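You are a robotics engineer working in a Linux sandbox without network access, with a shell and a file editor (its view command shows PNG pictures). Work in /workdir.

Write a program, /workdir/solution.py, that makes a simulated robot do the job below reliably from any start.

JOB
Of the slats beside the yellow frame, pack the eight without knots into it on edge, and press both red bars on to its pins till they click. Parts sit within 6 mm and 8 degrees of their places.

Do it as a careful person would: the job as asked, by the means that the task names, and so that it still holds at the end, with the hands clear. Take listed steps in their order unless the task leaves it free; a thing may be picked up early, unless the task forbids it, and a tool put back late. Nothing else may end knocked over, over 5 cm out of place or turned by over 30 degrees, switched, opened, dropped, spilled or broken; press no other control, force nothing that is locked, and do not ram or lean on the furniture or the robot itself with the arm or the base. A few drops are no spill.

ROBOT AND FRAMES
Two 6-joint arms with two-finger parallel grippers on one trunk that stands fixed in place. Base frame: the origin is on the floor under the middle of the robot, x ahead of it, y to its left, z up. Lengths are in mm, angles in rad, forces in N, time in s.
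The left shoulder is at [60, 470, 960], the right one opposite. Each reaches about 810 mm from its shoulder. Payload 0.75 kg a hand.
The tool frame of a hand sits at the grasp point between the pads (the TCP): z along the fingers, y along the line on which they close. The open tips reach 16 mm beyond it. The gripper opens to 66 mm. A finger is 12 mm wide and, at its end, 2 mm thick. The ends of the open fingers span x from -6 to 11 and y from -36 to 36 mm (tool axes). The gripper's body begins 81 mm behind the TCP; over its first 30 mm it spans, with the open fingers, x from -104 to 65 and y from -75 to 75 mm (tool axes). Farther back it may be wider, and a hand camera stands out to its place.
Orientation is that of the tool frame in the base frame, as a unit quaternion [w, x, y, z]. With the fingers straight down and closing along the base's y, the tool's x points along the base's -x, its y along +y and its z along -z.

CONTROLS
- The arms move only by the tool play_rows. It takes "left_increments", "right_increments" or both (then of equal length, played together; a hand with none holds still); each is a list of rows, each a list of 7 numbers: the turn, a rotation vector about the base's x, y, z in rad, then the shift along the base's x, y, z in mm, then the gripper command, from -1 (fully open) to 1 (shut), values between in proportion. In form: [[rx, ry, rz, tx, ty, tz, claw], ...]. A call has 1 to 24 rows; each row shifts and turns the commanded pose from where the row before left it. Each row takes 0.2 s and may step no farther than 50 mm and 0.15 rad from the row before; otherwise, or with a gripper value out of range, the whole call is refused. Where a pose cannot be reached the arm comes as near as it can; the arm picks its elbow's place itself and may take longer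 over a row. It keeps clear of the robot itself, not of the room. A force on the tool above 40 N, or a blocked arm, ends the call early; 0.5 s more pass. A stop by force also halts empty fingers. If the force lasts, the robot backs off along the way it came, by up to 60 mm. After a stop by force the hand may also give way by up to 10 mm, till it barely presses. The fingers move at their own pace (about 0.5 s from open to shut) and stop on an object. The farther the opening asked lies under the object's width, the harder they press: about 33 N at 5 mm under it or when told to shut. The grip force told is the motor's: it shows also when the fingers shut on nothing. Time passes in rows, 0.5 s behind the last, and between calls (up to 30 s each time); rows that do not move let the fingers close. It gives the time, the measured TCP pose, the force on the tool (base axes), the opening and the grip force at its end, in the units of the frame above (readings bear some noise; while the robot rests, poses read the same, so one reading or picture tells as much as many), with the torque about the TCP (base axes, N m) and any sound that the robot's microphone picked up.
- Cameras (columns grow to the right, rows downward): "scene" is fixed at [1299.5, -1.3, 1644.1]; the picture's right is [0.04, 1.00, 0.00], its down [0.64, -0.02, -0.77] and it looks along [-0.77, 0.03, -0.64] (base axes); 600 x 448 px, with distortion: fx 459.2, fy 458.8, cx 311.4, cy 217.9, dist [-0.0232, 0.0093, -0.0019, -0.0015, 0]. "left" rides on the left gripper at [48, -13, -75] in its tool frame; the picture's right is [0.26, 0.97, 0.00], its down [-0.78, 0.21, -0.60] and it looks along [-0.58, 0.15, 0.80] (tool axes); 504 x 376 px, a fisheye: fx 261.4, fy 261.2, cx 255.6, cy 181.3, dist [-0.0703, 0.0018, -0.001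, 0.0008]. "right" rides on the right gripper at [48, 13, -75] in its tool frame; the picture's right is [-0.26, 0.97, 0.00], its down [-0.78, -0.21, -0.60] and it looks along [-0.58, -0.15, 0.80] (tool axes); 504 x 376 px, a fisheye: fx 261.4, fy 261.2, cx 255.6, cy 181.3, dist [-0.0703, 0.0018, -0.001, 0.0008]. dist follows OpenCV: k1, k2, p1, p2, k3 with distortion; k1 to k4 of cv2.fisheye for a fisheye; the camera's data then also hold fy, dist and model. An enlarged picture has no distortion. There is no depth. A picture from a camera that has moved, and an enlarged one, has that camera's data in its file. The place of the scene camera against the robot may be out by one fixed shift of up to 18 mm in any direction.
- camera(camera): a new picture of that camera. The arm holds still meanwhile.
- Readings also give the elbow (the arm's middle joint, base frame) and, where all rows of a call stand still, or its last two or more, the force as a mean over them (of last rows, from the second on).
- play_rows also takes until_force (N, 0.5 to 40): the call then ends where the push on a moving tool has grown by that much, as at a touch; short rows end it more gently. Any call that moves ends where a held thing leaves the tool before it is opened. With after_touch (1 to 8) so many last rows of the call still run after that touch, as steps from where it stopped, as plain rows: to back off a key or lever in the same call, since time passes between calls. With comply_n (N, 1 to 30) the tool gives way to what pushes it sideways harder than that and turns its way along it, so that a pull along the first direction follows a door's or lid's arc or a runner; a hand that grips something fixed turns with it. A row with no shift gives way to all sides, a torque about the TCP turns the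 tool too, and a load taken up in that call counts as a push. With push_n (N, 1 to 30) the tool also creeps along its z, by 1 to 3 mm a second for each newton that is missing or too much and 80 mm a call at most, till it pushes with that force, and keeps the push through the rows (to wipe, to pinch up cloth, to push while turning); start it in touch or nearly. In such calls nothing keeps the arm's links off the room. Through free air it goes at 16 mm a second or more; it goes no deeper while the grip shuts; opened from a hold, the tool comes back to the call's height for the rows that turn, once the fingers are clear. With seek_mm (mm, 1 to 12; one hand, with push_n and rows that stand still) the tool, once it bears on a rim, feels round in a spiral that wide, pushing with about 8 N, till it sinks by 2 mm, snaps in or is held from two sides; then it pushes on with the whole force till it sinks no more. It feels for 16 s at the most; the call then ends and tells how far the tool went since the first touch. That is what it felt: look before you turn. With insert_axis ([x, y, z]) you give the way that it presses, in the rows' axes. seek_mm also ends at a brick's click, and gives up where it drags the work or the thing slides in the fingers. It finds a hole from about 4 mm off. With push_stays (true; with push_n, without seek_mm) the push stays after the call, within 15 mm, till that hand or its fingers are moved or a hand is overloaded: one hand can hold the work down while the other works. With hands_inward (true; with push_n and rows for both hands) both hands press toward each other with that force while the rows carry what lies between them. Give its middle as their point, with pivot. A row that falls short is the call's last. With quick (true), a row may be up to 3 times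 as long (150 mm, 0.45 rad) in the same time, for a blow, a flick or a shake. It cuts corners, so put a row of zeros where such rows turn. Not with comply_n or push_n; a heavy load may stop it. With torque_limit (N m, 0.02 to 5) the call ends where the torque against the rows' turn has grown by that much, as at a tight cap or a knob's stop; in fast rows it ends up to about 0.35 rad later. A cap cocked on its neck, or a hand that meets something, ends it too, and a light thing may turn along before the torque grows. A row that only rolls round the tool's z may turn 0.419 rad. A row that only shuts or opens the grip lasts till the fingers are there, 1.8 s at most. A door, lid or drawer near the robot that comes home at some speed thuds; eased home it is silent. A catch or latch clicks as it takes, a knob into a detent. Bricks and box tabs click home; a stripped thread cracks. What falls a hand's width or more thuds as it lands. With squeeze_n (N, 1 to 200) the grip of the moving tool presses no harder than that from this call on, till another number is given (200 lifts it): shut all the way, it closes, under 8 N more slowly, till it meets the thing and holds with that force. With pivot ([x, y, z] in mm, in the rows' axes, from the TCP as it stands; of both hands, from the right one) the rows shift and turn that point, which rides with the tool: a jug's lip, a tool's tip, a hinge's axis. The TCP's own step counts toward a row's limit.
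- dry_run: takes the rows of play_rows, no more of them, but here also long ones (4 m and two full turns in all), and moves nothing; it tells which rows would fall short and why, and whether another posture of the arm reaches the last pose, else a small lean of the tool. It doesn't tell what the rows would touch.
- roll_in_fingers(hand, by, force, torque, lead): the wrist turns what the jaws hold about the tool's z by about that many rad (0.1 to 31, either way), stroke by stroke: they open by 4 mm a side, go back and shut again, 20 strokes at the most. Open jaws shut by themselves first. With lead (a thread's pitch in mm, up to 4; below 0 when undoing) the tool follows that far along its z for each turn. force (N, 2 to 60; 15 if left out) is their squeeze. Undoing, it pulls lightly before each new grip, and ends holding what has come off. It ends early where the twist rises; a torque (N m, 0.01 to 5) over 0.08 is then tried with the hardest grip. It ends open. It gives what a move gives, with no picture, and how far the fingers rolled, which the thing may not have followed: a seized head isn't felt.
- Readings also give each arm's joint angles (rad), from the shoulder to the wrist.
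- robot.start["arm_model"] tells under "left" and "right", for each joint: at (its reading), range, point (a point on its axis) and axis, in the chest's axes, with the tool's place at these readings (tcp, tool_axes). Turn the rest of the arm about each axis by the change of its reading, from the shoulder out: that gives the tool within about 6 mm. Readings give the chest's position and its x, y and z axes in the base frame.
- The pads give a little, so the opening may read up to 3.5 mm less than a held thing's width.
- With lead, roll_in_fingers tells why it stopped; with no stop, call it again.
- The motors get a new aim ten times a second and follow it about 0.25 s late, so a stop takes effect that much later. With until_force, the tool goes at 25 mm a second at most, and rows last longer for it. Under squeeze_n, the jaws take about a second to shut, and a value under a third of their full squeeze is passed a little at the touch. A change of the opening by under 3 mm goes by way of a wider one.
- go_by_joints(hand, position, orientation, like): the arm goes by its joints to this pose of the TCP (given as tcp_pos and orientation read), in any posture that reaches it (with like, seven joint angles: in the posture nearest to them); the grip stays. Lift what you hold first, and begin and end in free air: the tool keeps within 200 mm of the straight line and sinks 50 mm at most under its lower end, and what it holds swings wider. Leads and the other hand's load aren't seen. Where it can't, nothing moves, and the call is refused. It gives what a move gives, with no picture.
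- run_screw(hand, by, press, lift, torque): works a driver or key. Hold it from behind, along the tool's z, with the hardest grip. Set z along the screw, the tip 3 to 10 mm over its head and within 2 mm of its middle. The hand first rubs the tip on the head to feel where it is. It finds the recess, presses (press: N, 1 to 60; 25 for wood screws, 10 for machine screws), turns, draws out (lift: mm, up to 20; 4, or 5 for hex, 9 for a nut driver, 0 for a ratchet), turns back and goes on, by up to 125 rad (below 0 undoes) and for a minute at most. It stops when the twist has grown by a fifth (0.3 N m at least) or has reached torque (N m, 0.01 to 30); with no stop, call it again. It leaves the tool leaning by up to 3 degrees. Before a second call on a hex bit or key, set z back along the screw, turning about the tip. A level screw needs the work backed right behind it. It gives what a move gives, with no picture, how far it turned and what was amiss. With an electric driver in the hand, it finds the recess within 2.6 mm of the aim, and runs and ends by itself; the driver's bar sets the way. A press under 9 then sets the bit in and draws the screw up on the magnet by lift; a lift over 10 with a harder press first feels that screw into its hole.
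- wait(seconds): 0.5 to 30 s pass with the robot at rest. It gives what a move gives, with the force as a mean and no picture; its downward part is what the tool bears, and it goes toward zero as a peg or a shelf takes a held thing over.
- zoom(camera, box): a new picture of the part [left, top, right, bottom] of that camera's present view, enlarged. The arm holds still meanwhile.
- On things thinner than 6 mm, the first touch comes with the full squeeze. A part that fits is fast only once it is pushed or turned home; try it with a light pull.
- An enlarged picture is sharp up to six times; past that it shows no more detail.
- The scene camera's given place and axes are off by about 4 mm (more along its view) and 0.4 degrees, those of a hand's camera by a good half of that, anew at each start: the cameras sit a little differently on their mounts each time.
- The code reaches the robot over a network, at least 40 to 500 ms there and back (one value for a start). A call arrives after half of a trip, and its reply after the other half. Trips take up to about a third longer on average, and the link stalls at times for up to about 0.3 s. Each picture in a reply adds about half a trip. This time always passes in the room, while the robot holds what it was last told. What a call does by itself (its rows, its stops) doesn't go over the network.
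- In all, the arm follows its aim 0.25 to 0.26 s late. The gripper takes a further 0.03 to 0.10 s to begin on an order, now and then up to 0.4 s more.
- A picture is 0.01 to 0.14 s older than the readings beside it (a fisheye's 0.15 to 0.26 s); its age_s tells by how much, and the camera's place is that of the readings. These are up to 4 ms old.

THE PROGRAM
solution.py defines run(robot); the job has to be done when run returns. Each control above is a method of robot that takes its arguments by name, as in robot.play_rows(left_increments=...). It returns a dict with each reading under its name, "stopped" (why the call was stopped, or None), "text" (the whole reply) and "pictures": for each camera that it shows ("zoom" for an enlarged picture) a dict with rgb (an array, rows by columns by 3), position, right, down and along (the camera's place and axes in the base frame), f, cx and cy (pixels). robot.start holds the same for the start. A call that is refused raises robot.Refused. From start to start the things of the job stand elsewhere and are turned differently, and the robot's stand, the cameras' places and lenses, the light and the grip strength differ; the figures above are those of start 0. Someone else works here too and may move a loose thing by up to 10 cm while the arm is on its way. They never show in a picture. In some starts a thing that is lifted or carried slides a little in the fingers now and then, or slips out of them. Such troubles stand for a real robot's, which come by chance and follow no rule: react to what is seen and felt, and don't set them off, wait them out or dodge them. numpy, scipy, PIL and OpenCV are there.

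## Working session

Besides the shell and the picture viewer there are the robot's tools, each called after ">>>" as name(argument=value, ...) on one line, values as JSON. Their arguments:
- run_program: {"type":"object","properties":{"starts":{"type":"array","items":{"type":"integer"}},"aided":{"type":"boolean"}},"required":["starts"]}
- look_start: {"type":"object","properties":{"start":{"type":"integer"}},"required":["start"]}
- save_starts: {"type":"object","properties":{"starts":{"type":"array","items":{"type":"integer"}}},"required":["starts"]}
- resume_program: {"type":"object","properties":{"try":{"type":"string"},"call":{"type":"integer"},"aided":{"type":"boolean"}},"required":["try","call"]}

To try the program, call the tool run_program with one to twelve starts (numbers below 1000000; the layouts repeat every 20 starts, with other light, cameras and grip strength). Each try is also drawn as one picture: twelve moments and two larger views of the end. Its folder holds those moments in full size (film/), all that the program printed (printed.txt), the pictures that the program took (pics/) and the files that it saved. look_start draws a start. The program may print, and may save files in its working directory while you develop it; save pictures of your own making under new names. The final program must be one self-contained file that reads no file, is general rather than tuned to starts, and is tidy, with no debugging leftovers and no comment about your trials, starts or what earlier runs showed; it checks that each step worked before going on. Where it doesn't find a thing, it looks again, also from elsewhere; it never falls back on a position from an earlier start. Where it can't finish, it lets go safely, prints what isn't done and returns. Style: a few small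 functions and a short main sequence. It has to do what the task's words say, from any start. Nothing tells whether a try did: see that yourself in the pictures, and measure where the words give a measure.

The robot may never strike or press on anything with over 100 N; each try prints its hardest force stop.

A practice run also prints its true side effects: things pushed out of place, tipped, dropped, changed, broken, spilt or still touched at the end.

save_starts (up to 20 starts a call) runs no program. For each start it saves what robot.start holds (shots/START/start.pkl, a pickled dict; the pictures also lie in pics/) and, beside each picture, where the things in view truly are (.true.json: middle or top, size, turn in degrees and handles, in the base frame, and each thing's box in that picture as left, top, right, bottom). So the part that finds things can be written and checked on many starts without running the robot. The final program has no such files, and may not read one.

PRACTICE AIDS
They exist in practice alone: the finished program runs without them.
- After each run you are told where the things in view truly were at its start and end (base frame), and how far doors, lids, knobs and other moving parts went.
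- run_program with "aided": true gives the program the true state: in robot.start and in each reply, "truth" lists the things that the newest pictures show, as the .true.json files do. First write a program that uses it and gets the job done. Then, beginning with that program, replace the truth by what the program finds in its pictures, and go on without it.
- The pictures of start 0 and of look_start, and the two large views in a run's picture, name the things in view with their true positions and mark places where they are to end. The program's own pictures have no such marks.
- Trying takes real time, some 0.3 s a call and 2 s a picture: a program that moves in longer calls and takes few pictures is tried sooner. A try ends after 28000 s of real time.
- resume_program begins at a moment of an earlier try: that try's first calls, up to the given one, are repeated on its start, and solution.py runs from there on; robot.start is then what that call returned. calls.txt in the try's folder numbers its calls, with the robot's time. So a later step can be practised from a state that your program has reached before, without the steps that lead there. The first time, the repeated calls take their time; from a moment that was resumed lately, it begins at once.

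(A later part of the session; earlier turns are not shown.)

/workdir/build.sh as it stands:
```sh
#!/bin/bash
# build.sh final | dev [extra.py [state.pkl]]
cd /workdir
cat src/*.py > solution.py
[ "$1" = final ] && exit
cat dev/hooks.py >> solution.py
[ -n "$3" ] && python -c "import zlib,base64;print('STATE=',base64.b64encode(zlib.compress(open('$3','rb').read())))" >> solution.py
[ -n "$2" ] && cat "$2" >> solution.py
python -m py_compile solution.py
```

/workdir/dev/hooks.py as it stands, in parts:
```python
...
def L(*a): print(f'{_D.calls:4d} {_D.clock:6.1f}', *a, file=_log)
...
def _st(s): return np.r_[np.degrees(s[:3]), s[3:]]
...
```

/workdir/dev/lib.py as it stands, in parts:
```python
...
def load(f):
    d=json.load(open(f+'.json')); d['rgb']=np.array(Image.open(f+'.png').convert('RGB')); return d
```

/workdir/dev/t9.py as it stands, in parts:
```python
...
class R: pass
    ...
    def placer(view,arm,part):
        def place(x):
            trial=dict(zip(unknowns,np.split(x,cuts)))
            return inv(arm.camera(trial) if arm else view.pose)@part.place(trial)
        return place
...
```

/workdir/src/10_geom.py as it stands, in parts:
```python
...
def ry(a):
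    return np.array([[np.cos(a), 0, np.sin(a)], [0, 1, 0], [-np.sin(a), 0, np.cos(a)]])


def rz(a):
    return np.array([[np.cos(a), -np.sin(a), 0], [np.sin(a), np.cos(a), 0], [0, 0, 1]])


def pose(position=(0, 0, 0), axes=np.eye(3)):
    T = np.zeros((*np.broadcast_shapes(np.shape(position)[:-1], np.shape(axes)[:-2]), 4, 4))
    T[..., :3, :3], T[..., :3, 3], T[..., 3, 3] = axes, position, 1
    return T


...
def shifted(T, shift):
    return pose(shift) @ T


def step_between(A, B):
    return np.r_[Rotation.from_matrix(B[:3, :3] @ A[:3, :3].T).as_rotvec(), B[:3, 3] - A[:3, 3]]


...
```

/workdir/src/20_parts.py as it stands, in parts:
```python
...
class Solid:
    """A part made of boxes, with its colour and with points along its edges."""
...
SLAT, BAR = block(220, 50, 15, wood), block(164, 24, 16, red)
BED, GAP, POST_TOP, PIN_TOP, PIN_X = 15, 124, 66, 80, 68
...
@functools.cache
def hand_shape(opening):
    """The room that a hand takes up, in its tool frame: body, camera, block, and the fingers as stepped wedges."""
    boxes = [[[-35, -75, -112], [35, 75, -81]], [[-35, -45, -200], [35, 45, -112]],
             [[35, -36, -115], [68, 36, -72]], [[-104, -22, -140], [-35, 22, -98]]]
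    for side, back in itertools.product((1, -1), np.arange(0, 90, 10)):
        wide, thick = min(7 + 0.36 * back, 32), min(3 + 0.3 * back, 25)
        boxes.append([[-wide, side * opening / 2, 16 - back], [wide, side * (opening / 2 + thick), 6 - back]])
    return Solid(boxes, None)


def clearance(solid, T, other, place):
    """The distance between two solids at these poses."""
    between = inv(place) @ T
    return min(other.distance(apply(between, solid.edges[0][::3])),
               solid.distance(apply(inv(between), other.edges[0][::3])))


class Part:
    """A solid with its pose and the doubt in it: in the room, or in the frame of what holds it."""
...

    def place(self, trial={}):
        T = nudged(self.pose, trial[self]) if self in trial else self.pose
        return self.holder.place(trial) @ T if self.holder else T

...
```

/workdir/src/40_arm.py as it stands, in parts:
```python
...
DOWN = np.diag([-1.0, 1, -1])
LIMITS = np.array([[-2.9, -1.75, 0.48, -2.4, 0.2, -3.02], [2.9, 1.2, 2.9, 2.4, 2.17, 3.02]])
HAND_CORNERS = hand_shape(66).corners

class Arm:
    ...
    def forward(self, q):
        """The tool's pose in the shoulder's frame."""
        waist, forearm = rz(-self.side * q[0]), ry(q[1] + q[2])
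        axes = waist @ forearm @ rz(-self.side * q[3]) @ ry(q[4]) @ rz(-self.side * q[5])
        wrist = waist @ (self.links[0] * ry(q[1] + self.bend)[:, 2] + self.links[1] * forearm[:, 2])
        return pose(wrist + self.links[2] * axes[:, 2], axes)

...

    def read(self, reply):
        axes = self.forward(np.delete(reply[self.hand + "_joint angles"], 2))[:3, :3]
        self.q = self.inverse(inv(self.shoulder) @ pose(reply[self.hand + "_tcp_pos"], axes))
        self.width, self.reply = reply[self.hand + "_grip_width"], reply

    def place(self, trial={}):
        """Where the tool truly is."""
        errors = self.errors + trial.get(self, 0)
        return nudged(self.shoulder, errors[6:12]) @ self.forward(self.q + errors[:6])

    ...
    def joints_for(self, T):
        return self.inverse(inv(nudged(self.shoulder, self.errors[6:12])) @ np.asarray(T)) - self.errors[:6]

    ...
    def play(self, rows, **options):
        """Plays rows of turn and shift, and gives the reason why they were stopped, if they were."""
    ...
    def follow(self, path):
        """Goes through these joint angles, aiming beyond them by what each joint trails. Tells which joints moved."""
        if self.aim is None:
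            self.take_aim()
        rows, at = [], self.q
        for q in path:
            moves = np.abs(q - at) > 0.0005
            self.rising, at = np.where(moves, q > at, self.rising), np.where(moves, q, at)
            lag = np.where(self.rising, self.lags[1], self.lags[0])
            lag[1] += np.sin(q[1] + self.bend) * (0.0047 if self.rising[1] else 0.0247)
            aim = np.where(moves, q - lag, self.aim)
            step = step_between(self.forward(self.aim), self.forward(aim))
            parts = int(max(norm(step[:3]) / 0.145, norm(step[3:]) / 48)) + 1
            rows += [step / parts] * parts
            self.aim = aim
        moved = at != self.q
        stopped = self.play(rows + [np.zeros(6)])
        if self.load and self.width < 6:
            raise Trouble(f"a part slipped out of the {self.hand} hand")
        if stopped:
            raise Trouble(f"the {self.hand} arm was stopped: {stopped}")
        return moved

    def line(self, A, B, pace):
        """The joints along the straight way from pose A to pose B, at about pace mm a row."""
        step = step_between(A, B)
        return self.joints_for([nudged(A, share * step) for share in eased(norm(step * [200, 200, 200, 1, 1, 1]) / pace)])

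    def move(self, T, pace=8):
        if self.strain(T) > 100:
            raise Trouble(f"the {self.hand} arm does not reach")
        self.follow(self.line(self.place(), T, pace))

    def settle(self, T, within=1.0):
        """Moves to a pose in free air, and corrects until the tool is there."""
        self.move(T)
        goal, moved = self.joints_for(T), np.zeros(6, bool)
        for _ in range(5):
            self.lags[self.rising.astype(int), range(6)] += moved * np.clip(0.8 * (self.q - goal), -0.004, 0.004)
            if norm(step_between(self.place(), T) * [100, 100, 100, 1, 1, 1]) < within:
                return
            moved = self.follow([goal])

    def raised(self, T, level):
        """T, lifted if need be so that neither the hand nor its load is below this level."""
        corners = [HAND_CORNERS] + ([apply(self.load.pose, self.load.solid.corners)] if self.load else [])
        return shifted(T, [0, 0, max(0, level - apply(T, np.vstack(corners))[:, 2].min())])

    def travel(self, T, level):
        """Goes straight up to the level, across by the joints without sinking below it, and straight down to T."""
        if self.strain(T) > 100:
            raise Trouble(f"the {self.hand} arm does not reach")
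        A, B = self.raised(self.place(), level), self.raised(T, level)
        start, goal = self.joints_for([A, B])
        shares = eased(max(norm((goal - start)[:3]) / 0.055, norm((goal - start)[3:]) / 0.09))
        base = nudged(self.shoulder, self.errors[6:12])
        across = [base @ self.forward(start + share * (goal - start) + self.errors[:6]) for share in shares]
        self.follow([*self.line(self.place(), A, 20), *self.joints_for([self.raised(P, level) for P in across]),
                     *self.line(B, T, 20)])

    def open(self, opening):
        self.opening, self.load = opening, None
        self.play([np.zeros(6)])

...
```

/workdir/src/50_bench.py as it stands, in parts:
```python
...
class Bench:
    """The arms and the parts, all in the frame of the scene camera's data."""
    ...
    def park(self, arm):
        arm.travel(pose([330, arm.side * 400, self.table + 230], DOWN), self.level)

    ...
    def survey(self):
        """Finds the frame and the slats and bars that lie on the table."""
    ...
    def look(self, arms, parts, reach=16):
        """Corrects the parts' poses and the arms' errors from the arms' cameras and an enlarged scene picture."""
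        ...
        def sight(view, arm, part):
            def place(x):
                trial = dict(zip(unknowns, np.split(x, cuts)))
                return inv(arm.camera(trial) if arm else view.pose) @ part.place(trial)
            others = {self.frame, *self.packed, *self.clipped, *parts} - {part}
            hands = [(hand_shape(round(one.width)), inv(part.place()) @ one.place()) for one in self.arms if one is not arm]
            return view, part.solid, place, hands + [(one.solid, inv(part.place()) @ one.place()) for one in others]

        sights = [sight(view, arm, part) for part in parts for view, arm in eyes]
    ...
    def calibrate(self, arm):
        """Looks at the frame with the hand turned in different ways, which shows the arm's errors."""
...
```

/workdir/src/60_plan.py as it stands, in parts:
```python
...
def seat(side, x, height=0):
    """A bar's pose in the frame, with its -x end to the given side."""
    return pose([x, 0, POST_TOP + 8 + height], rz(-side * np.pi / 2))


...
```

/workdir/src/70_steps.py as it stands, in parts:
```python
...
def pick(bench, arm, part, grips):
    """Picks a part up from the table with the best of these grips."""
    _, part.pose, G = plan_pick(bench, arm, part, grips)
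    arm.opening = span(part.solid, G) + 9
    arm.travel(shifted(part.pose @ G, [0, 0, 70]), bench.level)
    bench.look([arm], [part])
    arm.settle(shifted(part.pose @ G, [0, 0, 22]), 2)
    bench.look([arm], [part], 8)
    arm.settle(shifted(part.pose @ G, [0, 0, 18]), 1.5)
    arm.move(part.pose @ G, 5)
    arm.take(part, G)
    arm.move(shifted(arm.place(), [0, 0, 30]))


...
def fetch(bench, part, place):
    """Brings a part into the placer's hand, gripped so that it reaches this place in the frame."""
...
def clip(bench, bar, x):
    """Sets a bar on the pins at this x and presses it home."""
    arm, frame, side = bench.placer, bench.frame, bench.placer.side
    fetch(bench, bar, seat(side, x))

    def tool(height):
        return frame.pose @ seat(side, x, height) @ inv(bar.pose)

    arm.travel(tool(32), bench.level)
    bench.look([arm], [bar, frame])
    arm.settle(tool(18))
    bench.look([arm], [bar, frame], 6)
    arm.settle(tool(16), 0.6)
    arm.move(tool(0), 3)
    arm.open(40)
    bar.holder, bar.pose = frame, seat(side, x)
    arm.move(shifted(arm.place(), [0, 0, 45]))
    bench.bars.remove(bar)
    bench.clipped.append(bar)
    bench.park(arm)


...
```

```bash
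cd /workdir && cat > dev/t10.py <<'E'
import pickle,numpy as np,cv2
out=pickle.load(open('runs/008_start1/fr.pkl','rb'))
W=np.full((600,1800,3),255,np.uint8)
for r,(h,rec) in enumerate(out.items()):
    A=np.array([x[0] for x in rec]);Q1=np.array([x[1] for x in rec]);Q=np.array([x[2] for x in rec])
    print(h,A[0].round(2))
    for j in range(6):
        c=A[:,j].mean(); s=[.4,1,.7,.5,.5,.6][j]; P=np.c_[(A[:,j]-c)*4500/s+150+300*j,150+300*r-(Q[:,j]-Q[:,j].mean())*4500/s].astype(np.int32)
        cv2.polylines(W,[P[:61]],False,(0,0,255)); 
        for i,p in enumerate(P): cv2.circle(W,tuple(map(int,p)),2,(255,0,0) if i>60 else (0,0,0),-1)
    np.set_printoptions(precision=1,suppress=True,linewidth=200)
    for i in [*range(24,36,3),*range(52,len(rec))]: print(i,(A[i]-A[i-1])*1e3,(Q[i]-A[i])*1e3,(Q[i]-Q1[i])*1e3,rec[i][3]) if h=='left' else 0
cv2.imwrite('pics/a.png',W)
E
python dev/t10.py
```

```text
left [ 0.84  0.57  1.09 -0.28  1.23 -2.24]
24 [-0.8 -2.   1.4 -1.  -1.  -1.2] [ 3.3 30.5  6.5  0.4  0.8  6.7] [0. 0. 0. 0. 0. 0.] [ 3.3 -4.5 -0.8]
27 [-0.8 -2.   1.4 -1.  -1.  -1.2] [ 2.6 35.8 -0.3  3.4  6.1 -3.9] [0. 0. 0. 0. 0. 0.] [ 2.9 -3.8 -1.9]
30 [-0.8 -2.   1.4 -1.  -1.  -1.2] [ 3.  34.5  7.6  4.5 -0.8 -0.4] [-0.   0.4 -1.7  0.1  1.3 -0.4] [ 5.4 -6.  -1.8]
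33 [-0.8 -2.   1.4 -1.  -1.  -1.2] [ 3.5 37.1  4.9 -0.7  1.3  0.7] [0. 0. 0. 0. 0. 0.] [ 7.3 -8.8 -0.4]
52 [ 0.8  2.  -1.4  1.   1.   1.2] [-1.6  4.1 18.2 -3.5 -5.1  1. ] [0. 0. 0. 0. 0. 0.] [-3.3  3.9  1. ]
53 [ 0.8  2.  -1.4  1.   1.   1.2] [-1.7  2.5 19.  -4.6 -5.7  0.4] [0. 0. 0. 0. 0. 0.] [-4.   4.   0.8]
54 [ 0.8  2.  -1.4  1.   1.   1.2] [-2.5  6.6 14.9 -2.7  0.7  1.5] [0. 0. 0. 0. 0. 0.] [-7.7  9.  -2.5]
55 [ 0.8  2.  -1.4  1.   1.   1.2] [-2.9  8.2 12.8 -3.8 -0.3  0.7] [ 0.1 -0.7  1.1 -0.3 -2.3  0.8] [-7.8  7.  -2.3]
56 [ 0.8  2.  -1.4  1.   1.   1.2] [-4.   6.5 13.3 -2.6 -0.8 -1. ] [0. 0. 0. 0. 0. 0.] [-4.4  5.5 -0.7]
57 [ 0.8  2.  -1.4  1.   1.   1.2] [-4.3  5.1 14.  -3.3 -2.1 -3.7] [0. 0. 0. 0. 0. 0.] [-4.8  6.  -0.1]
58 [ 0.8  2.  -1.4  1.   1.   1.2] [-2.   3.  17.8 -4.7 -4.1 -2.4] [0. 0. 0. 0. 0. 0.] [-4.3  5.   0.3]
59 [ 0.8  2.  -1.4  1.   1.   1.2] [-1.3  5.3 15.5 -2.6  0.4  0.5] [-0.2  0.3 -0.7  1.1  0.3 -0.3] [-6.6  7.9 -2.2]
60 [ 0.8  2.  -1.4  1.   1.   1.2] [-1.7  5.1 14.6 -3.6  1.  -0.7] [ 0.3  1.3 -2.8  0.2  2.4 -0.4] [-6.5  6.5 -0.7]
61 [-18.  -45.   31.5 -22.5 -22.5 -27. ] [-1.7 29.7  7.1  5.9  2.8 -2. ] [-0.1 -1.1  1.4 -0.1 -1.3  0.3] [ 9. -9.  0.]
62 [ 16.  40. -28.  20.  20.  24.] [-3.1 -1.  27.3 -1.2 -9.7 -1.6] [ 0.1  2.  -2.1  0.2  2.1  0.5] [-7.8  8.4 -1.8]
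63 [-12. -30.  21. -15. -15. -18.] [ 0.6 29.7  8.   2.3  2.4  2.3] [-0.1  1.1 -2.6  0.4  3.3 -1.2] [  8.5 -10.4   0.6]
64 [ 13.2  33.  -23.1  16.5  16.5  19.8] [ 0.5  8.4  8.3 -0.5  3.4 -2. ] [ 0.6  1.5 -2.9  3.   0.6  0.2] [-3.5  4.6  0. ]
65 [-14.4 -36.   25.2 -18.  -18.  -21.6] [-2.5 34.2 -1.9  7.4 10.6 -1.3] [-0.2 -3.3  5.5 -0.3 -5.1  0.7] [  9.5 -10.4   0.6]
66 [ 15.2  38.  -26.6  19.   19.   22.8] [-3.1  4.8 12.7  2.3  1.1 -5.7] [ 0.3  0.6 -1.1 -0.   0.5  0.1] [-7.2  7.9 -1.6]
67 [-16. -40.  28. -20. -20. -24.] [ 1.7 29.8  9.6 -0.7  0.2  6.4] [-0.2 -1.9  3.  -0.1 -3.   0.1] [ 9.1 -9.7  1.3]
68 [ 16.  40. -28.  20.  20.  24.] [-0.9 -1.  25.7 -4.6 -9.2 -1.1] [-0.  -1.   1.6 -0.2 -2.6  0.7] [-6.6  7.7 -2. ]
69 [ 0.4  1.  -0.7  0.5  0.5  0.6] [ -1.2  -1.4  25.   -5.2 -10.   -1.5] [ 0.1  0.1 -0.1 -0.1 -1.   0.4] [-6.9  6.7 -1.3]
70 [ 0.4  1.  -0.7  0.5  0.5  0.6] [-0.4  6.2 10.1 -2.6  4.8 -1.8] [ 0.8  3.  -7.1  0.1  5.1 -2. ] [-7.7  8.9 -2.3]
71 [ 0.4  1.  -0.7  0.5  0.5  0.6] [-1.3  4.7 11.4 -1.1  3.1 -2.6] [-0.6  1.1 -2.3  2.3  2.  -1.2] [-3.2  4.  -0.6]
72 [ 1.2  3.  -2.1  1.5  1.5  1.8] [-2.   2.5 13.1 -2.8  1.3 -1.8] [ 0.1  0.4 -0.3 -0.  -0.   0.2] [-3.6  5.2  0.3]
73 [ 1.2  3.  -2.1  1.5  1.5  1.8] [-1.1  4.8 10.9 -3.8  2.5 -2.3] [ 0.1  0.4 -0.3 -0.  -0.   0.1] [-1.4  3.   0.8]
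right [ 0.8  0.6  1.1 -0.3  1.2 -2.2]
```

View /workdir/pics/a.png

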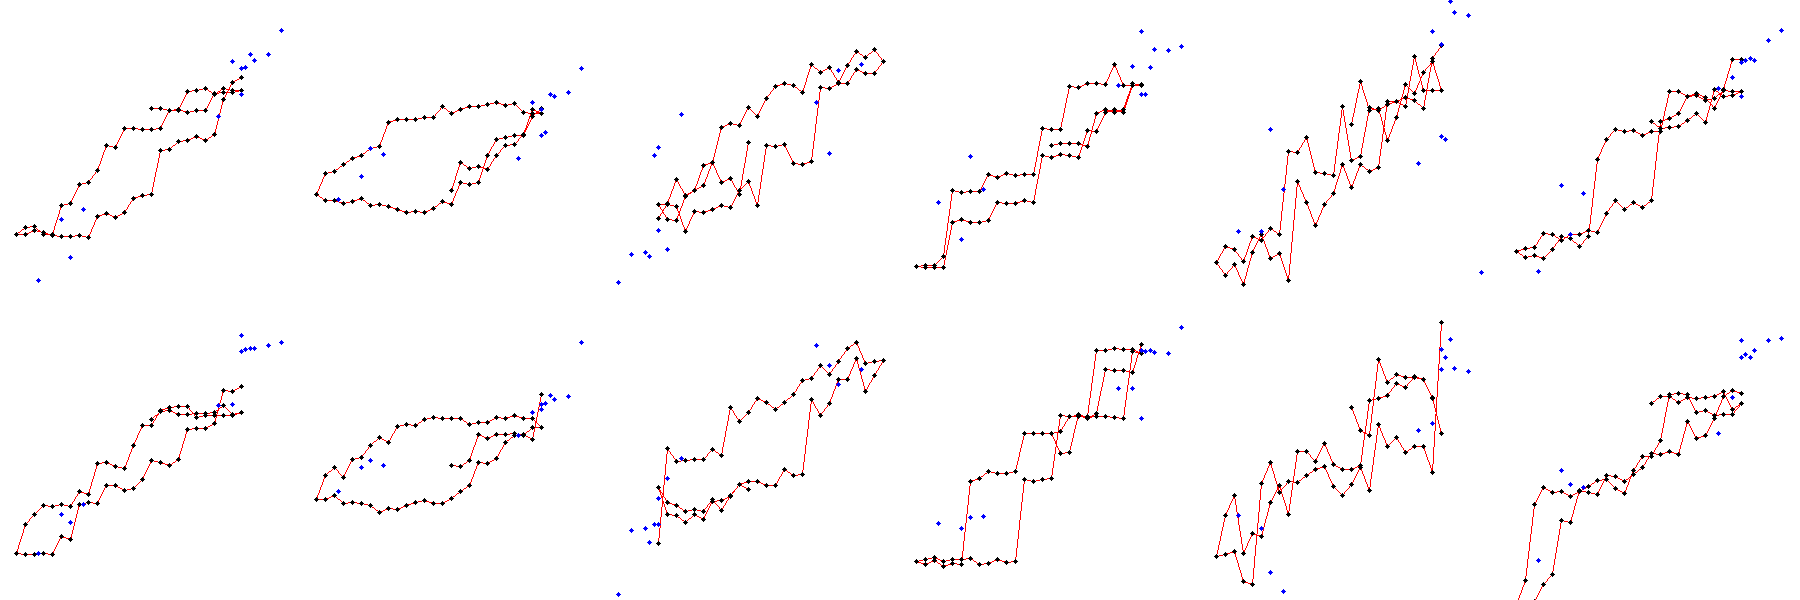

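```bash
cd /workdir && sed -n 5,9p runs/008_start1/calls.txt | cut -c1-300; cat > /tmp/x.py <<'E'
def main(robot):
    b=Bench(robot); out={}
    for a in b.arms[:1]:
        T=pose([470,a.side*90,960],ry(-.35)@rz(np.pi)@DOWN)
        a.travel(T,900); q0=a.q.copy(); base=a.aim.copy(); rec=[]
        seq=[*np.arange(0,.02,.002),*np.arange(.02,-.03,-.002),*np.arange(-.03,.021,.002),-.025,.015,-.015,.018,-.018,.02,-.02,.02,.021,.022,.023,.026,.029]
        for d in seq:
            aim=base+d*np.array([.4,1,-.7,.5,.5,.6])
            a.play([step_between(a.forward(a.aim),a.forward(aim)),np.zeros(6)]); a.aim=aim
            for rep in range(1+3*(len(rec)%10==0)):
                if rep: a.play([np.zeros(6)]*2)
                r=a.reply; rec.append((aim,a.q.copy(),np.delete(r['left_joint angles'],2),r['left_tcp_pos'],r['left_orientation'],(a.shoulder@a.forward(np.delete(r['left_joint angles'],2))),a.shoulder@a.forward(aim),r['left_elbow'],r['chest position']))
        out[a.hand]=rec
    pickle.dump(out,open('fr.pkl','wb'))
E
./build.sh dev /tmp/x.py
```

```text
5 12.8 s play_rows
6 13.8 s play_rows
7 14.8 s play_rows
8 15.8 s play_rows
9 16.8 s play_rows
```

>>> run_program(starts=[1], aided=true)

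```text
start 1: the program ran to its end; ended at 118 s after 110 calls; force stops 0; side effects: none; picture: runs/009_start1/film.png
truly, at the start (base frame, mm): pack frame middle [460.0, 77.0, 840.0], turned -89.0 degrees; clean short slat middle [444.0, 223.0, 807.0], turned 6.0 degrees; clean short slat middle [437.0, 313.0, 807.0], turned 2.0 degrees; clean short slat middle [426.0, 474.0, 807.0], turned 1.0 degrees; clean short slat middle [434.0, 541.0, 807.0], turned 0.0 degrees; clean short slat middle [424.0, -49.0, 807.0], turned -2.0 degrees; clean short slat middle [416.0, -207.0, 807.0], turned 6.0 degrees; clean short slat middle [402.0, -292.0, 807.0], turned -3.0 degrees; clean short slat middle [382.0, -387.0, 807.0], turned 5.0 degrees; keeper bar middle [453.0, 623.0, 808.0], turned 171.0 degrees; keeper bar middle [365.0, -473.0, 808.0], turned -163.0 degrees; knotty short slat middle [403.0, -130.0, 807.0], turned 1.0 degrees; meter on key middle [578.0, -170.0, 825.0], slid to -0.0 (shut 0.0, open 2.0); rubber stamp middle [580.0, -260.0, 839.0], turned -82.0 degrees; moisture meter middle [610.0, -170.0, 813.0], turned -90.0 degrees; knotty short slat middle [403.0, 392.0, 807.0], turned 0.0 degrees
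truly, at the end (base frame, mm): pack frame middle [460.0, 77.0, 840.0], turned -89.0 degrees; clean short slat middle [444.0, 223.0, 807.0], turned 6.0 degrees; clean short slat middle [437.0, 313.0, 807.0], turned 2.0 degrees; clean short slat middle [426.0, 474.0, 807.0], turned 1.0 degrees; clean short slat middle [434.0, 541.0, 807.0], turned 0.0 degrees; clean short slat middle [424.0, -49.0, 807.0], turned -2.0 degrees; clean short slat middle [416.0, -207.0, 807.0], turned 6.0 degrees; clean short slat middle [402.0, -292.0, 807.0], turned -3.0 degrees; clean short slat middle [382.0, -387.0, 807.0], turned 5.0 degrees; keeper bar middle [453.0, 623.0, 808.0], turned 171.0 degrees; keeper bar middle [365.0, -473.0, 808.0], turned -163.0 degrees; knotty short slat middle [403.0, -130.0, 807.0], turned 1.0 degrees; meter on key middle [578.0, -170.0, 825.0], slid to -0.0 (shut 0.0, open 2.0); moisture meter middle [610.0, -170.0, 813.0], turned -90.0 degrees; knotty short slat middle [403.0, 392.0, 807.0], turned 0.0 degrees; rubber stamp middle [580.0, -260.0, 839.0], turned -82.0 degrees
truly, parts that move: meter on key slides from 0 (shut) to 2 (open) mm: -0 at the start, -0 to -0 on the way, -0 at the end
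```

```bash
cd /workdir && cat > dev/t10.py <<'E'
import pickle,numpy as np,glob
from scipy.spatial.transform import Rotation as R
np.set_printoptions(precision=1,suppress=True,linewidth=200)
rec=pickle.load(open(sorted(glob.glob('runs/*/fr.pkl'))[-1],'rb'))['left']; a0=rec[0][0]
for aim,q,raw,p,quat,T,C,e,ch in rec[:60]:
    print(np.round((aim-a0)*1e3).astype(int),np.round((raw-a0.round(3))*1e3).astype(int),np.array(p)-rec[0][3],'fk',np.array(p)-T[:3,3],(R.from_quat(np.roll(quat,-1))*R.from_matrix(T[:3,:3]).inv()).as_rotvec()*1e3,np.array(ch)-[0,0,960])
E
python dev/t10.py | sed 's/  */ /g'
```

```text
[0 0 0 0 0 0] [ 4 7 9 -1 0 1] [0. 0. 0.] fk [0.2 0. 0.3] [-1.2 -1.2 1.9] [-0.1 0.1 0.2]
[0 0 0 0 0 0] [ 4 7 9 -1 0 1] [ 0. 0.1 -0.1] fk [0.2 0.1 0.2] [-1.2 -1.2 1.9] [-0.1 0.1 0.2]
[0 0 0 0 0 0] [ 4 7 7 -1 0 1] [ 0.1 0.1 -0.1] fk [ 0. 0.4 -0.5] [0.3 2.1 1.9] [-0.1 0.1 0.2]
[0 0 0 0 0 0] [ 4 7 7 -1 0 1] [ 0.1 0.1 -0.2] fk [ 0. 0.4 -0.6] [0.3 2.1 1.9] [-0.1 0.1 0.2]
[ 1 2 -1 1 1 1] [ 4 7 7 -1 0 1] [ 0.2 0.1 -0.3] fk [ 0.1 0.4 -0.7] [0.3 2.1 1.9] [-0.1 0.1 0.2]
[ 2 4 -3 2 2 2] [ 4 9 7 -1 2 1] [ 0.2 0.1 -1.1] fk [ 0.3 0.1 -0.3] [-0.7 -0.5 1.7] [-0.1 0.1 0.2]
[ 2 6 -4 3 3 4] [ 4 9 7 -1 0 1] [ 0.2 0.1 -1.2] fk [ 0.1 0.4 -0.5] [0.8 0.8 2.3] [-0.1 0.1 0.2]
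[ 3 8 -6 4 4 5] [ 4 18 5 1 5 4] [-0.1 0.2 -5. ] fk [0.4 0.3 0.3] [-0.5 1.7 2.9] [-0.1 0.1 0.2]
[ 4 10 -7 5 5 6] [ 4 19 3 1 5 6] [-0.1 0.1 -5.5] fk [ 0.1 0.5 -0.3] [0.9 2.4 1. ] [-0.1 0.1 0.2]
[ 5 12 -8 6 6 7] [ 4 18 3 1 5 7] [-0.1 0.1 -5.6] fk [ 0.1 0.5 -0.9] [1.6 3. 2. ] [-0.1 0.1 0.2]
[ 6 14 -10 7 7 8] [ 4 19 3 1 5 9] [-0.2 -0.2 -5.6] fk [-0. 0.2 -0.4] [-0.7 0.4 1.8] [-0.1 0.1 0.2]
[ 6 14 -10 7 7 8] [ 4 19 3 1 5 9] [-0.2 -0.2 -5.7] fk [-0. 0.2 -0.5] [-0.7 0.4 1.8] [-0.1 0.1 0.2]
[ 6 14 -10 7 7 8] [ 4 19 3 1 5 9] [-0.2 -0.3 -5.8] fk [-0. 0.1 -0.6] [-0.7 0.4 1.8] [-0.1 0.1 0.2]
[ 6 14 -10 7 7 8] [ 4 19 3 1 5 9] [-0.2 -0.4 -5.8] fk [-0. 0. -0.6] [-0.7 0.4 1.8] [-0.1 0.1 0.2]
[ 6 16 -11 8 8 10] [ 5 19 3 1 5 11] [-0.4 -0.5 -5.9] fk [ 0.2 0.3 -0.7] [-0.4 0.4 2.8] [-0.1 0.1 0.2]
[ 7 18 -13 9 9 11] [ 5 25 2 3 9 11] [-0.9 -0.9 -7.7] fk [ 0.3 -0.3 0.8] [-3.8 1. 1.9] [-0.1 0.1 0.2]
[ 8 20 -14 10 10 12] [ 7 26 -2 3 11 11] [-1.5 -1.8 -8.5] fk [ 0.1 -0. -0.7] [-0.7 1.8 1.8] [-0.1 0.1 0.2]
[ 7 18 -13 9 9 11] [ 7 26 -2 3 11 11] [-1.5 -1.9 -8.5] fk [ 0.1 -0.1 -0.7] [-0.7 1.8 1.8] [-0.1 0.1 0.2]
[ 6 16 -11 8 8 10] [ 7 28 -4 5 12 11] [-1.6 -2. -8.6] fk [ 0.1 0.2 -0.3] [-0.2 2. 1.3] [-0.1 0.1 0.2]
[ 6 14 -10 7 7 8] [ 7 28 -4 5 12 11] [-1.7 -1.9 -8.6] fk [ 0. 0.3 -0.3] [-0.2 2. 1.3] [-0.1 0.1 0.2]
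[ 5 12 -8 6 6 7] [ 7 26 -2 5 9 11] [-1.2 -2.3 -8.5] fk [ 0.5 0. -0.7] [ 0.1 -0.5 1.7] [-0.1 0.1 0.2]
[ 5 12 -8 6 6 7] [ 7 26 0 5 7 11] [-1.2 -2.2 -8.9] fk [ 0.5 0.1 -0.5] [0.1 1.4 2.3] [-0.1 0.1 0.2]
[ 5 12 -8 6 6 7] [ 7 26 0 5 7 11] [-1.3 -2.1 -9. ] fk [ 0.4 0.2 -0.6] [0.1 1.4 2.3] [-0.1 0.1 0.2]
[ 5 12 -8 6 6 7] [ 7 26 0 3 7 11] [-1.4 -2.1 -9.1] fk [ 0. -0. -0.8] [-1.2 2.9 2.5] [-0.1 0.1 0.2]
[ 4 10 -7 5 5 6] [ 7 26 0 3 7 11] [-1.5 -2. -9.1] fk [-0.1 0.1 -0.8] [-1.2 2.9 2.5] [-0.1 0.1 0.2]
[ 3 8 -6 4 4 5] [ 5 26 2 3 5 9] [-1.2 -1.6 -9.5] fk [-0.5 -0.4 -0.6] [0.4 2.8 1.3] [-0.1 0.1 0.2]
[ 2 6 -4 3 3 4] [ 4 26 5 3 2 1] [ -0.2 -0.6 -10.5] fk [ 0.2 0.2 -0.7] [-1.3 2.6 2.7] [-0.1 0.1 0.2]
[ 2 4 -3 2 2 2] [ 4 26 5 3 2 1] [ -0.2 -0.5 -10.4] fk [ 0.2 0.3 -0.6] [-1.3 2.6 2.7] [-0.1 0.1 0.2]
[ 1 2 -1 1 1 1] [ 2 26 5 3 4 -1] [ -0.1 -0.1 -10.3] fk [-0.2 -0.5 -0.4] [ 1.2 1.4 -1.2] [-0.1 0.1 0.2]
[0 0 0 0 0 0] [ 2 26 3 3 4 -1] [ -0.2 0. -10.1] fk [-0.6 -0. -0.9] [ 2.7 2.7 -1.2] [-0.1 0.1 0.2]
[-1 -2 1 -1 -1 -1] [ 2 26 5 -1 4 -3] [ 0.6 0.7 -9.8] fk [-0. -0.1 -0.1] [-2.2 0.4 1.1] [-0.1 0.1 0.2]
[-1 -2 1 -1 -1 -1] [ 2 26 5 -1 4 -3] [ 0.7 0.7 -9.7] fk [ 0.1 -0.1 -0. ] [-2.2 0.4 1.1] [-0.1 0.1 0.2]
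[-1 -2 1 -1 -1 -1] [ 2 25 5 -1 4 -3] [ 0.7 0.8 -9.6] fk [ 0.1 -0. -0.5] [-1.4 1. 1.1] [-0.1 0.1 0.2]
[-1 -2 1 -1 -1 -1] [ 2 25 5 -1 4 -3] [ 0.7 0.8 -9.5] fk [ 0.1 -0. -0.4] [-1.4 1. 1.1] [-0.1 0.1 0.2]
[-2 -4 3 -2 -2 -2] [ 2 25 5 -1 4 -3] [ 0.8 0.8 -9.4] fk [ 0.2 -0. -0.3] [-1.4 1. 1.1] [-0.1 0.1 0.2]
[-2 -6 4 -3 -3 -4] [ 0 25 5 -1 4 -3] [ 1.5 1.6 -9.3] fk [ 0.1 -0. -0.2] [-1.4 -0.9 -0.9] [-0.1 0.1 0.2]
[-3 -8 6 -4 -4 -5] [-2 25 5 -1 4 -6] [ 2.3 2.3 -9.1] fk [ 0.1 -0.2 0. ] [-0.5 -1. 0.3] [-0.1 0.1 0.2]
[ -4 -10 7 -5 -5 -6] [ -2 23 14 -2 -10 -6] [ 2.8 2. -11.2] fk [ 0.2 0.1 -0.8] [ 0.7 -0.1 -0.4] [-0.1 0.1 0.2]
[ -5 -12 8 -6 -6 -7] [ -2 23 16 -2 -10 -6] [ 2.8 2.2 -11. ] fk [ 0.5 -0. 0.1] [-0.8 -1.5 -0.4] [-0.1 0.1 0.2]
[ -6 -14 10 -7 -7 -8] [-3 23 14 -2 -9 -6] [ 3.2 2.8 -10.4] fk [0.3 0.3 0.1] [-0.4 -0.8 0.3] [-0.1 0.1 0.2]
[ -6 -16 11 -8 -8 -10] [-5 19 16 -6 -7 -6] [ 3.6 4.2 -9.4] fk [-0.1 -0.2 -0.6] [ 0.9 1.9 -1.1] [-0.1 0.1 0.2]
[ -6 -16 11 -8 -8 -10] [-5 19 16 -6 -5 -8] [ 3.6 4.4 -9.1] fk [ 0.2 -0.3 -0.2] [-1.3 0.6 0.2] [-0.1 0.1 0.2]
[ -6 -16 11 -8 -8 -10] [-5 19 16 -6 -5 -8] [ 3.6 4.5 -8.9] fk [ 0.2 -0.2 -0. ] [-1.3 0.6 0.2] [-0.1 0.1 0.2]
[ -6 -16 11 -8 -8 -10] [-5 19 16 -6 -5 -8] [ 3.6 4.4 -8.3] fk [ 0.2 -0.3 0.6] [-1.6 0.6 2.2] [-0.1 0.1 0.2]
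[ -7 -18 13 -9 -9 -11] [-5 18 16 -6 -5 -8] [ 3.6 4.5 -8.1] fk [ 0.2 -0.2 0.2] [-0.9 1.3 2.2] [-0.1 0.1 0.2]
[ -8 -20 14 -10 -10 -12] [ -5 18 14 -6 -5 -10] [ 3.7 4.7 -7.8] fk [-0. 0.4 -0.2] [0.6 2.7 0.1] [-0.1 0.1 0.2]
[ -9 -22 15 -11 -11 -13] [ -5 18 16 -6 -5 -10] [ 3.9 4.8 -7.9] fk [0.5 0.1 0.4] [-0.9 -0.7 0.1] [-0.1 0.1 0.2]
[-10 -24 17 -12 -12 -14] [ -7 18 16 -7 -5 -10] [ 4.6 5.5 -7.6] fk [ 0.3 -0.1 0.7] [-1.9 0.1 0.2] [-0.1 0.1 0.2]
[-10 -26 18 -13 -13 -16] [ -7 16 16 -11 -7 -17] [ 5.5 5.8 -6.7] fk [0.4 0. 0.2] [-1.1 -0.4 2.2] [-0.1 0.1 0.2]
[-11 -28 20 -14 -14 -17] [ -7 12 16 -11 -7 -17] [ 5.6 5.8 -5. ] fk [ 0.5 0. -0.4] [-0.1 0.4 1.8] [-0.1 0.1 0.2]
[-12 -30 21 -15 -15 -18] [ -9 9 17 -11 -9 -17] [ 5.9 6.8 -4.3] fk [-0.1 0.4 -1.1] [2.8 1. 0.4] [-0.1 0.1 0.2]
[-12 -30 21 -15 -15 -18] [ -9 9 19 -11 -9 -17] [ 5.9 6.9 -4.2] fk [ 0.2 0.1 -0.3] [ 1.3 -0.3 0.4] [-0.1 0.1 0.2]
[-12 -30 21 -15 -15 -18] [ -9 9 19 -11 -9 -17] [ 5.9 7. -4.1] fk [ 0.2 0.2 -0.2] [ 1.3 -0.3 0.4] [-0.1 0.1 0.2]
[-12 -30 21 -15 -15 -18] [ -9 7 19 -11 -9 -17] [ 5.9 7.1 -3.9] fk [ 0.2 0.3 -1.1] [2.8 1. 0.4] [-0.1 0.1 0.2]
[-11 -28 20 -14 -14 -17] [ -9 7 19 -11 -9 -17] [ 5.7 7.3 -3.5] fk [ 0. 0.5 -0.7] [2.8 1. 0.4] [-0.1 0.1 0.2]
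[-10 -26 18 -13 -13 -16] [ -9 7 21 -11 -10 -17] [ 5.9 7. -3.3] fk [0.4 0.1 0.1] [ 0.1 -0.1 0.3] [-0.1 0.1 0.2]
[-10 -24 17 -12 -12 -14] [ -9 7 21 -11 -10 -17] [ 5.9 7.1 -3.3] fk [0.4 0.2 0.1] [ 0.1 -0.1 0.3] [-0.1 0.1 0.2]
[ -9 -22 15 -11 -11 -13] [ -9 5 23 -11 -14 -17] [ 5.9 7. -3.4] fk [ 0.3 0.4 -0.6] [1. 2.5 1.1] [-0.1 0.1 0.2]
[ -8 -20 14 -10 -10 -12] [ -9 5 28 -11 -17 -15] [ 5.6 7.2 -4.8] fk [ 0.4 0.2 -0.4] [0.2 1. 0. ] [-0.1 0.1 0.2]
[ -7 -18 13 -9 -9 -11] [ -9 5 24 -7 -10 -15] [ 4.7 7. -4.2] fk [ 0.2 0. -0.6] [0.1 0.6 1.6] [-0.1 0.1 0.2]
```

```bash
cd /workdir && python - <<'E'
s=open('src/40_arm.py').read()
a=s.index('    def read(self, reply):'); b=s.index('    def place(self, trial')
s=s[:a]+'''    def read(self, reply):
        """Takes in the readings; the coarse joint angles are refined by the finer position of the tool."""
        q = np.delete(reply[self.hand + "_joint angles"], 2)
        tip = self.forward(q)[:3, 3]
        levers = np.array([self.forward(q + step)[:3, 3] - tip for step in 1e-4 * np.eye(6)]).T / 1e-4
        self.q = q + np.linalg.pinv(levers) @ (reply[self.hand + "_tcp_pos"] - self.shoulder[:3, 3] - tip)
        self.width, self.reply = reply[self.hand + "_grip_width"], reply

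'''+s[b:]
a=s.index('    def settle('); b=s.index('    def raised(')
s=s[:a]+'''    def learn(self, goal, start):
        """Adjusts the lags of the joints that have made a longer move through free air."""
        far = np.abs(goal - start) > 0.015
        self.lags[self.rising.astype(int), range(6)] += 0.3 * far * np.clip(self.q - goal, -0.006, 0.006)

    def settle(self, T, slack=1.0):
        """Moves to a pose in free air, and corrects the joints that have stuck short of it."""
        start, goal, beyond = self.q, self.joints_for(T), 0
        self.move(T)
        self.learn(goal, start)
        for _ in range(4):
            miss = goal - self.q
            wrong = np.abs(miss) > slack * SLACK
            if not wrong.any():
                break
            beyond = wrong * ((miss > 0) == self.rising) * (beyond + 0.7 * miss)
            self.follow([np.where(wrong, goal + beyond, self.q)])

'''+s[b:]
s=s.replace('''                     *self.line(B, T, 20)])
''','''                     *self.line(B, T, 20)])
        self.learn(self.joints_for(T), start)
''')
s=s.replace('HAND_CORNERS =','SLACK = np.array([0.0015, 0.004, 0.005, 0.005, 0.006, 0.005])\nHAND_CORNERS =')
s=s.replace('''        moved = at != self.q
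''','').replace('''        return moved
''','').replace(' Tells which joints moved.','')
open('src/40_arm.py','w').write(s)

s=open('src/20_parts.py').read()
a=s.index('def hand_shape'); b=s.index('def clearance')
s=s[:a]+'''def hand_shape(opening, fingers_only=False):
    """The room that a hand takes up, in its tool frame: body, camera, block, and the fingers as stepped wedges."""
    boxes = [] if fingers_only else [[[-35, -75, -112], [35, 75, -81]], [[-35, -45, -200], [35, 45, -112]],
                                     [[35, -36, -115], [68, 36, -72]], [[-104, -22, -140], [-35, 22, -98]]]
    for side, back in itertools.product((1, -1), np.arange(0, 90, 10)):
        wide, thick = min(7 + 0.36 * back, 32), min(3 + 0.3 * back, 25)
        boxes.append([[-wide, side * opening / 2, 16 - back], [wide, side * (opening / 2 + thick), 6 - back]])
    return Solid(boxes, None)


'''+s[b:]
open('src/20_parts.py','w').write(s)
s=open('src/50_bench.py').read()
s=s.replace('''            hands = [(hand_shape(round(one.width)), inv(part.place()) @ one.place()) for one in self.arms if one is not arm]
            return view, part.solid, place, hands + [(one.solid, inv(part.place()) @ one.place()) for one in others]
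''','''            shapes = [(one.solid, one) for one in others] + [(hand_shape(round(one.width), one is arm), one)
                                                             for one in self.arms]
            return view, part.solid, place, [(solid, inv(part.place()) @ one.place()) for solid, one in shapes]
''')
open('src/50_bench.py','w').write(s)
s=open('src/70_steps.py').read()
s=s.replace('arm.settle(shifted(part.pose @ G, [0, 0, 18]), 1.5)','arm.settle(shifted(part.pose @ G, [0, 0, 18]))').replace(', 0.6)\n    tips',', 0.7)\n    tips').replace('tool(16), 0.6)','tool(16), 0.7)')
open('src/70_steps.py','w').write(s)
E
cat > /tmp/x.py <<'E'
def show(tag,arm,bar,bench):
    rel=inv(bench.frame.pose)@bar.place(); L(tag,rel[:3,3],_st(step_between(seat(arm.side,0),rel))[:3],'F',np.array(arm.reply[arm.hand+'_contact_force']),arm.width)
def main(robot):
    bench = Bench(robot); bench.survey()
    bench.row = np.median([slat.pose[0, 3] for slat in bench.slats])
    bench.helper, bench.placer = sorted(bench.arms, key=lambda arm: arm.side * bench.frame.pose[1, 3])
    for arm in bench.arms: bench.calibrate(arm)
    arm,frame,side=bench.placer,bench.frame,bench.placer.side
    bench.packed=[Part(SLAT,pose([0,0,-500]),None)]
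    for k,x in enumerate((PIN_X,-PIN_X)):
        bar=max(bench.bars, key=lambda bar: -bar.pose[1, 3] * side)
        fetch(bench, bar, seat(side, x))
        tool=lambda h: frame.pose @ seat(side, x, h) @ inv(bar.pose)
        arm.travel(tool(32), bench.level); bench.look([arm], [bar, frame]); arm.settle(tool(18)); bench.look([arm], [bar, frame], 6)
        arm.settle(tool(16), 0.7); show('above',arm,bar,bench); arm.move(tool(4), 3); show('4',arm,bar,bench)
        if k==0:
            for i in range(8):
                arm.play([np.r_[0,0,0,0,0,-2.5]]*2+[np.zeros(6)]*2); show(f'down{5*i+5}',arm,bar,bench)
                if 'click' in arm.reply['text']: L(arm.reply['text'])
        else:
            for n in(5,10,15,20,28):
                try: arm.play([np.zeros(6)]*8,push_n=n,insert_axis=[0,0,-1])
                except robot.Refused as e: L(e); arm.play([np.zeros(6)]*8,push_n=n)
                show(f'push{n}',arm,bar,bench)
        try: bench.look([arm], [bar, frame], 8)
        except Trouble: pass
        show('seen',arm,bar,bench)
        if k==0: arm.play([np.r_[0,0,0,0,0,5]]*7)
        arm.open(40); bar.holder, bar.pose = frame, seat(side, x)
        arm.play([np.r_[0,0,0,0,0,10]]*7); arm.aim=None
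        bench.bars.remove(bar); bench.clipped.append(bar); bench.park(arm)
E
./build.sh dev /tmp/x.py
```

```text
(no output)
```

>>> run_program(starts=[2,18], aided=true)

```text
start 2: the program ran to its end; ended at 256 s after 142 calls; force stops 0; side effects: none; picture: runs/010_start2/film.png
truly, at the start (base frame, mm): pack frame middle [446.0, 91.0, 840.0], turned -91.0 degrees; clean short slat middle [488.0, 228.0, 807.0], turned 1.0 degrees; clean short slat middle [391.0, 311.0, 807.0], turned 2.0 degrees; clean short slat middle [388.0, 470.0, 807.0], turned -1.0 degrees; clean short slat middle [418.0, 560.0, 807.0], turned 8.0 degrees; clean short slat middle [432.0, -37.0, 807.0], turned -2.0 degrees; clean short slat middle [407.0, -207.0, 807.0], turned -5.0 degrees; clean short slat middle [393.0, -294.0, 807.0], turned 1.0 degrees; clean short slat middle [384.0, -403.0, 807.0], turned 2.0 degrees; keeper bar middle [391.0, 636.0, 808.0], turned -179.0 degrees; keeper bar middle [416.0, -518.0, 808.0], turned -4.0 degrees; knotty short slat middle [403.0, -130.0, 807.0], turned 1.0 degrees; knotty short slat middle [404.0, 392.0, 807.0], turned 0.0 degrees; meter on key middle [578.0, -170.0, 825.0], slid to -0.0 (shut 0.0, open 2.0); rubber stamp middle [580.0, -260.0, 839.0], turned -82.0 degrees; moisture meter middle [610.0, -170.0, 813.0], turned -90.0 degrees
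truly, at the end (base frame, mm): pack frame middle [447.0, 91.0, 840.0], turned -91.0 degrees; clean short slat middle [488.0, 228.0, 807.0], turned 1.0 degrees; clean short slat middle [391.0, 311.0, 807.0], turned 2.0 degrees; clean short slat middle [388.0, 470.0, 807.0], turned -1.0 degrees; clean short slat middle [418.0, 560.0, 807.0], turned 8.0 degrees; clean short slat middle [432.0, -37.0, 807.0], turned -2.0 degrees; clean short slat middle [407.0, -207.0, 807.0], turned -5.0 degrees; clean short slat middle [393.0, -294.0, 807.0], turned 1.0 degrees; clean short slat middle [384.0, -403.0, 807.0], turned 2.0 degrees; keeper bar middle [379.0, 92.0, 875.0], turned -91.0 degrees; keeper bar middle [515.0, 90.0, 875.0], turned -91.0 degrees; knotty short slat middle [404.0, 392.0, 807.0], turned 0.0 degrees; rubber stamp middle [580.0, -260.0, 839.0], turned -82.0 degrees; knotty short slat middle [403.0, -130.0, 807.0], turned 1.0 degrees; ink pad middle [620.0, -370.0, 808.0], turned -90.0 degrees; sanding block middle [600.0, -485.0, 815.0], turned -6.0 degrees
truly, parts that move: meter on key slides from 0 (shut) to 2 (open) mm: -0 at the start, -0 to -0 on the way, -0 at the end

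start 18: the program ran to its end; ended at 261 s after 128 calls; force stops 0; side effects: none; picture: runs/010_start18/film.png
truly, at the start (base frame, mm): pack frame middle [448.0, 99.0, 840.0], turned -89.0 degrees; clean short slat middle [503.0, 237.0, 807.0], turned 1.0 degrees; clean short slat middle [551.0, 316.0, 807.0], turned 176.0 degrees; clean short slat middle [431.0, 474.0, 807.0], turned 2.0 degrees; clean short slat middle [447.0, 548.0, 807.0], turned -1.0 degrees; clean short slat middle [510.0, -41.0, 807.0], turned -10.0 degrees; clean short slat middle [443.0, -202.0, 807.0], turned -3.0 degrees; clean short slat middle [433.0, -305.0, 807.0], turned 3.0 degrees; clean short slat middle [437.0, -419.0, 807.0], turned 5.0 degrees; keeper bar middle [517.0, 681.0, 808.0], turned -171.0 degrees; keeper bar middle [404.0, -534.0, 808.0], turned 25.0 degrees; knotty short slat middle [453.0, -130.0, 807.0], turned 1.0 degrees; knotty short slat middle [454.0, 392.0, 807.0], turned 0.0 degrees; meter on key middle [628.0, -170.0, 825.0], slid to -0.0 (shut 0.0, open 2.0)
truly, at the end (base frame, mm): pack frame middle [450.0, 99.0, 840.0], turned -89.0 degrees; clean short slat middle [503.0, 237.0, 807.0], turned 1.0 degrees; clean short slat middle [551.0, 316.0, 807.0], turned 176.0 degrees; clean short slat middle [431.0, 474.0, 807.0], turned 2.0 degrees; clean short slat middle [447.0, 548.0, 807.0], turned -1.0 degrees; clean short slat middle [510.0, -41.0, 807.0], turned -10.0 degrees; clean short slat middle [443.0, -202.0, 807.0], turned -3.0 degrees; clean short slat middle [433.0, -305.0, 807.0], turned 3.0 degrees; clean short slat middle [437.0, -419.0, 807.0], turned 5.0 degrees; keeper bar middle [382.0, 97.0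, 875.0], turned -89.0 degrees; keeper bar middle [518.0, 100.0, 875.0], turned -89.0 degrees; knotty short slat middle [454.0, 392.0, 807.0], turned 0.0 degrees; knotty short slat middle [453.0, -130.0, 807.0], turned 1.0 degrees; rubber stamp middle [630.0, -260.0, 839.0], turned -82.0 degrees; ink pad middle [670.0, -370.0, 808.0], turned -90.0 degrees; sanding block middle [650.0, -485.0, 815.0], turned -6.0 degrees
truly, parts that move: meter on key slides from 0 (shut) to 2 (open) mm: -0 at the start, -0 to -0 on the way, -0 at the end
```

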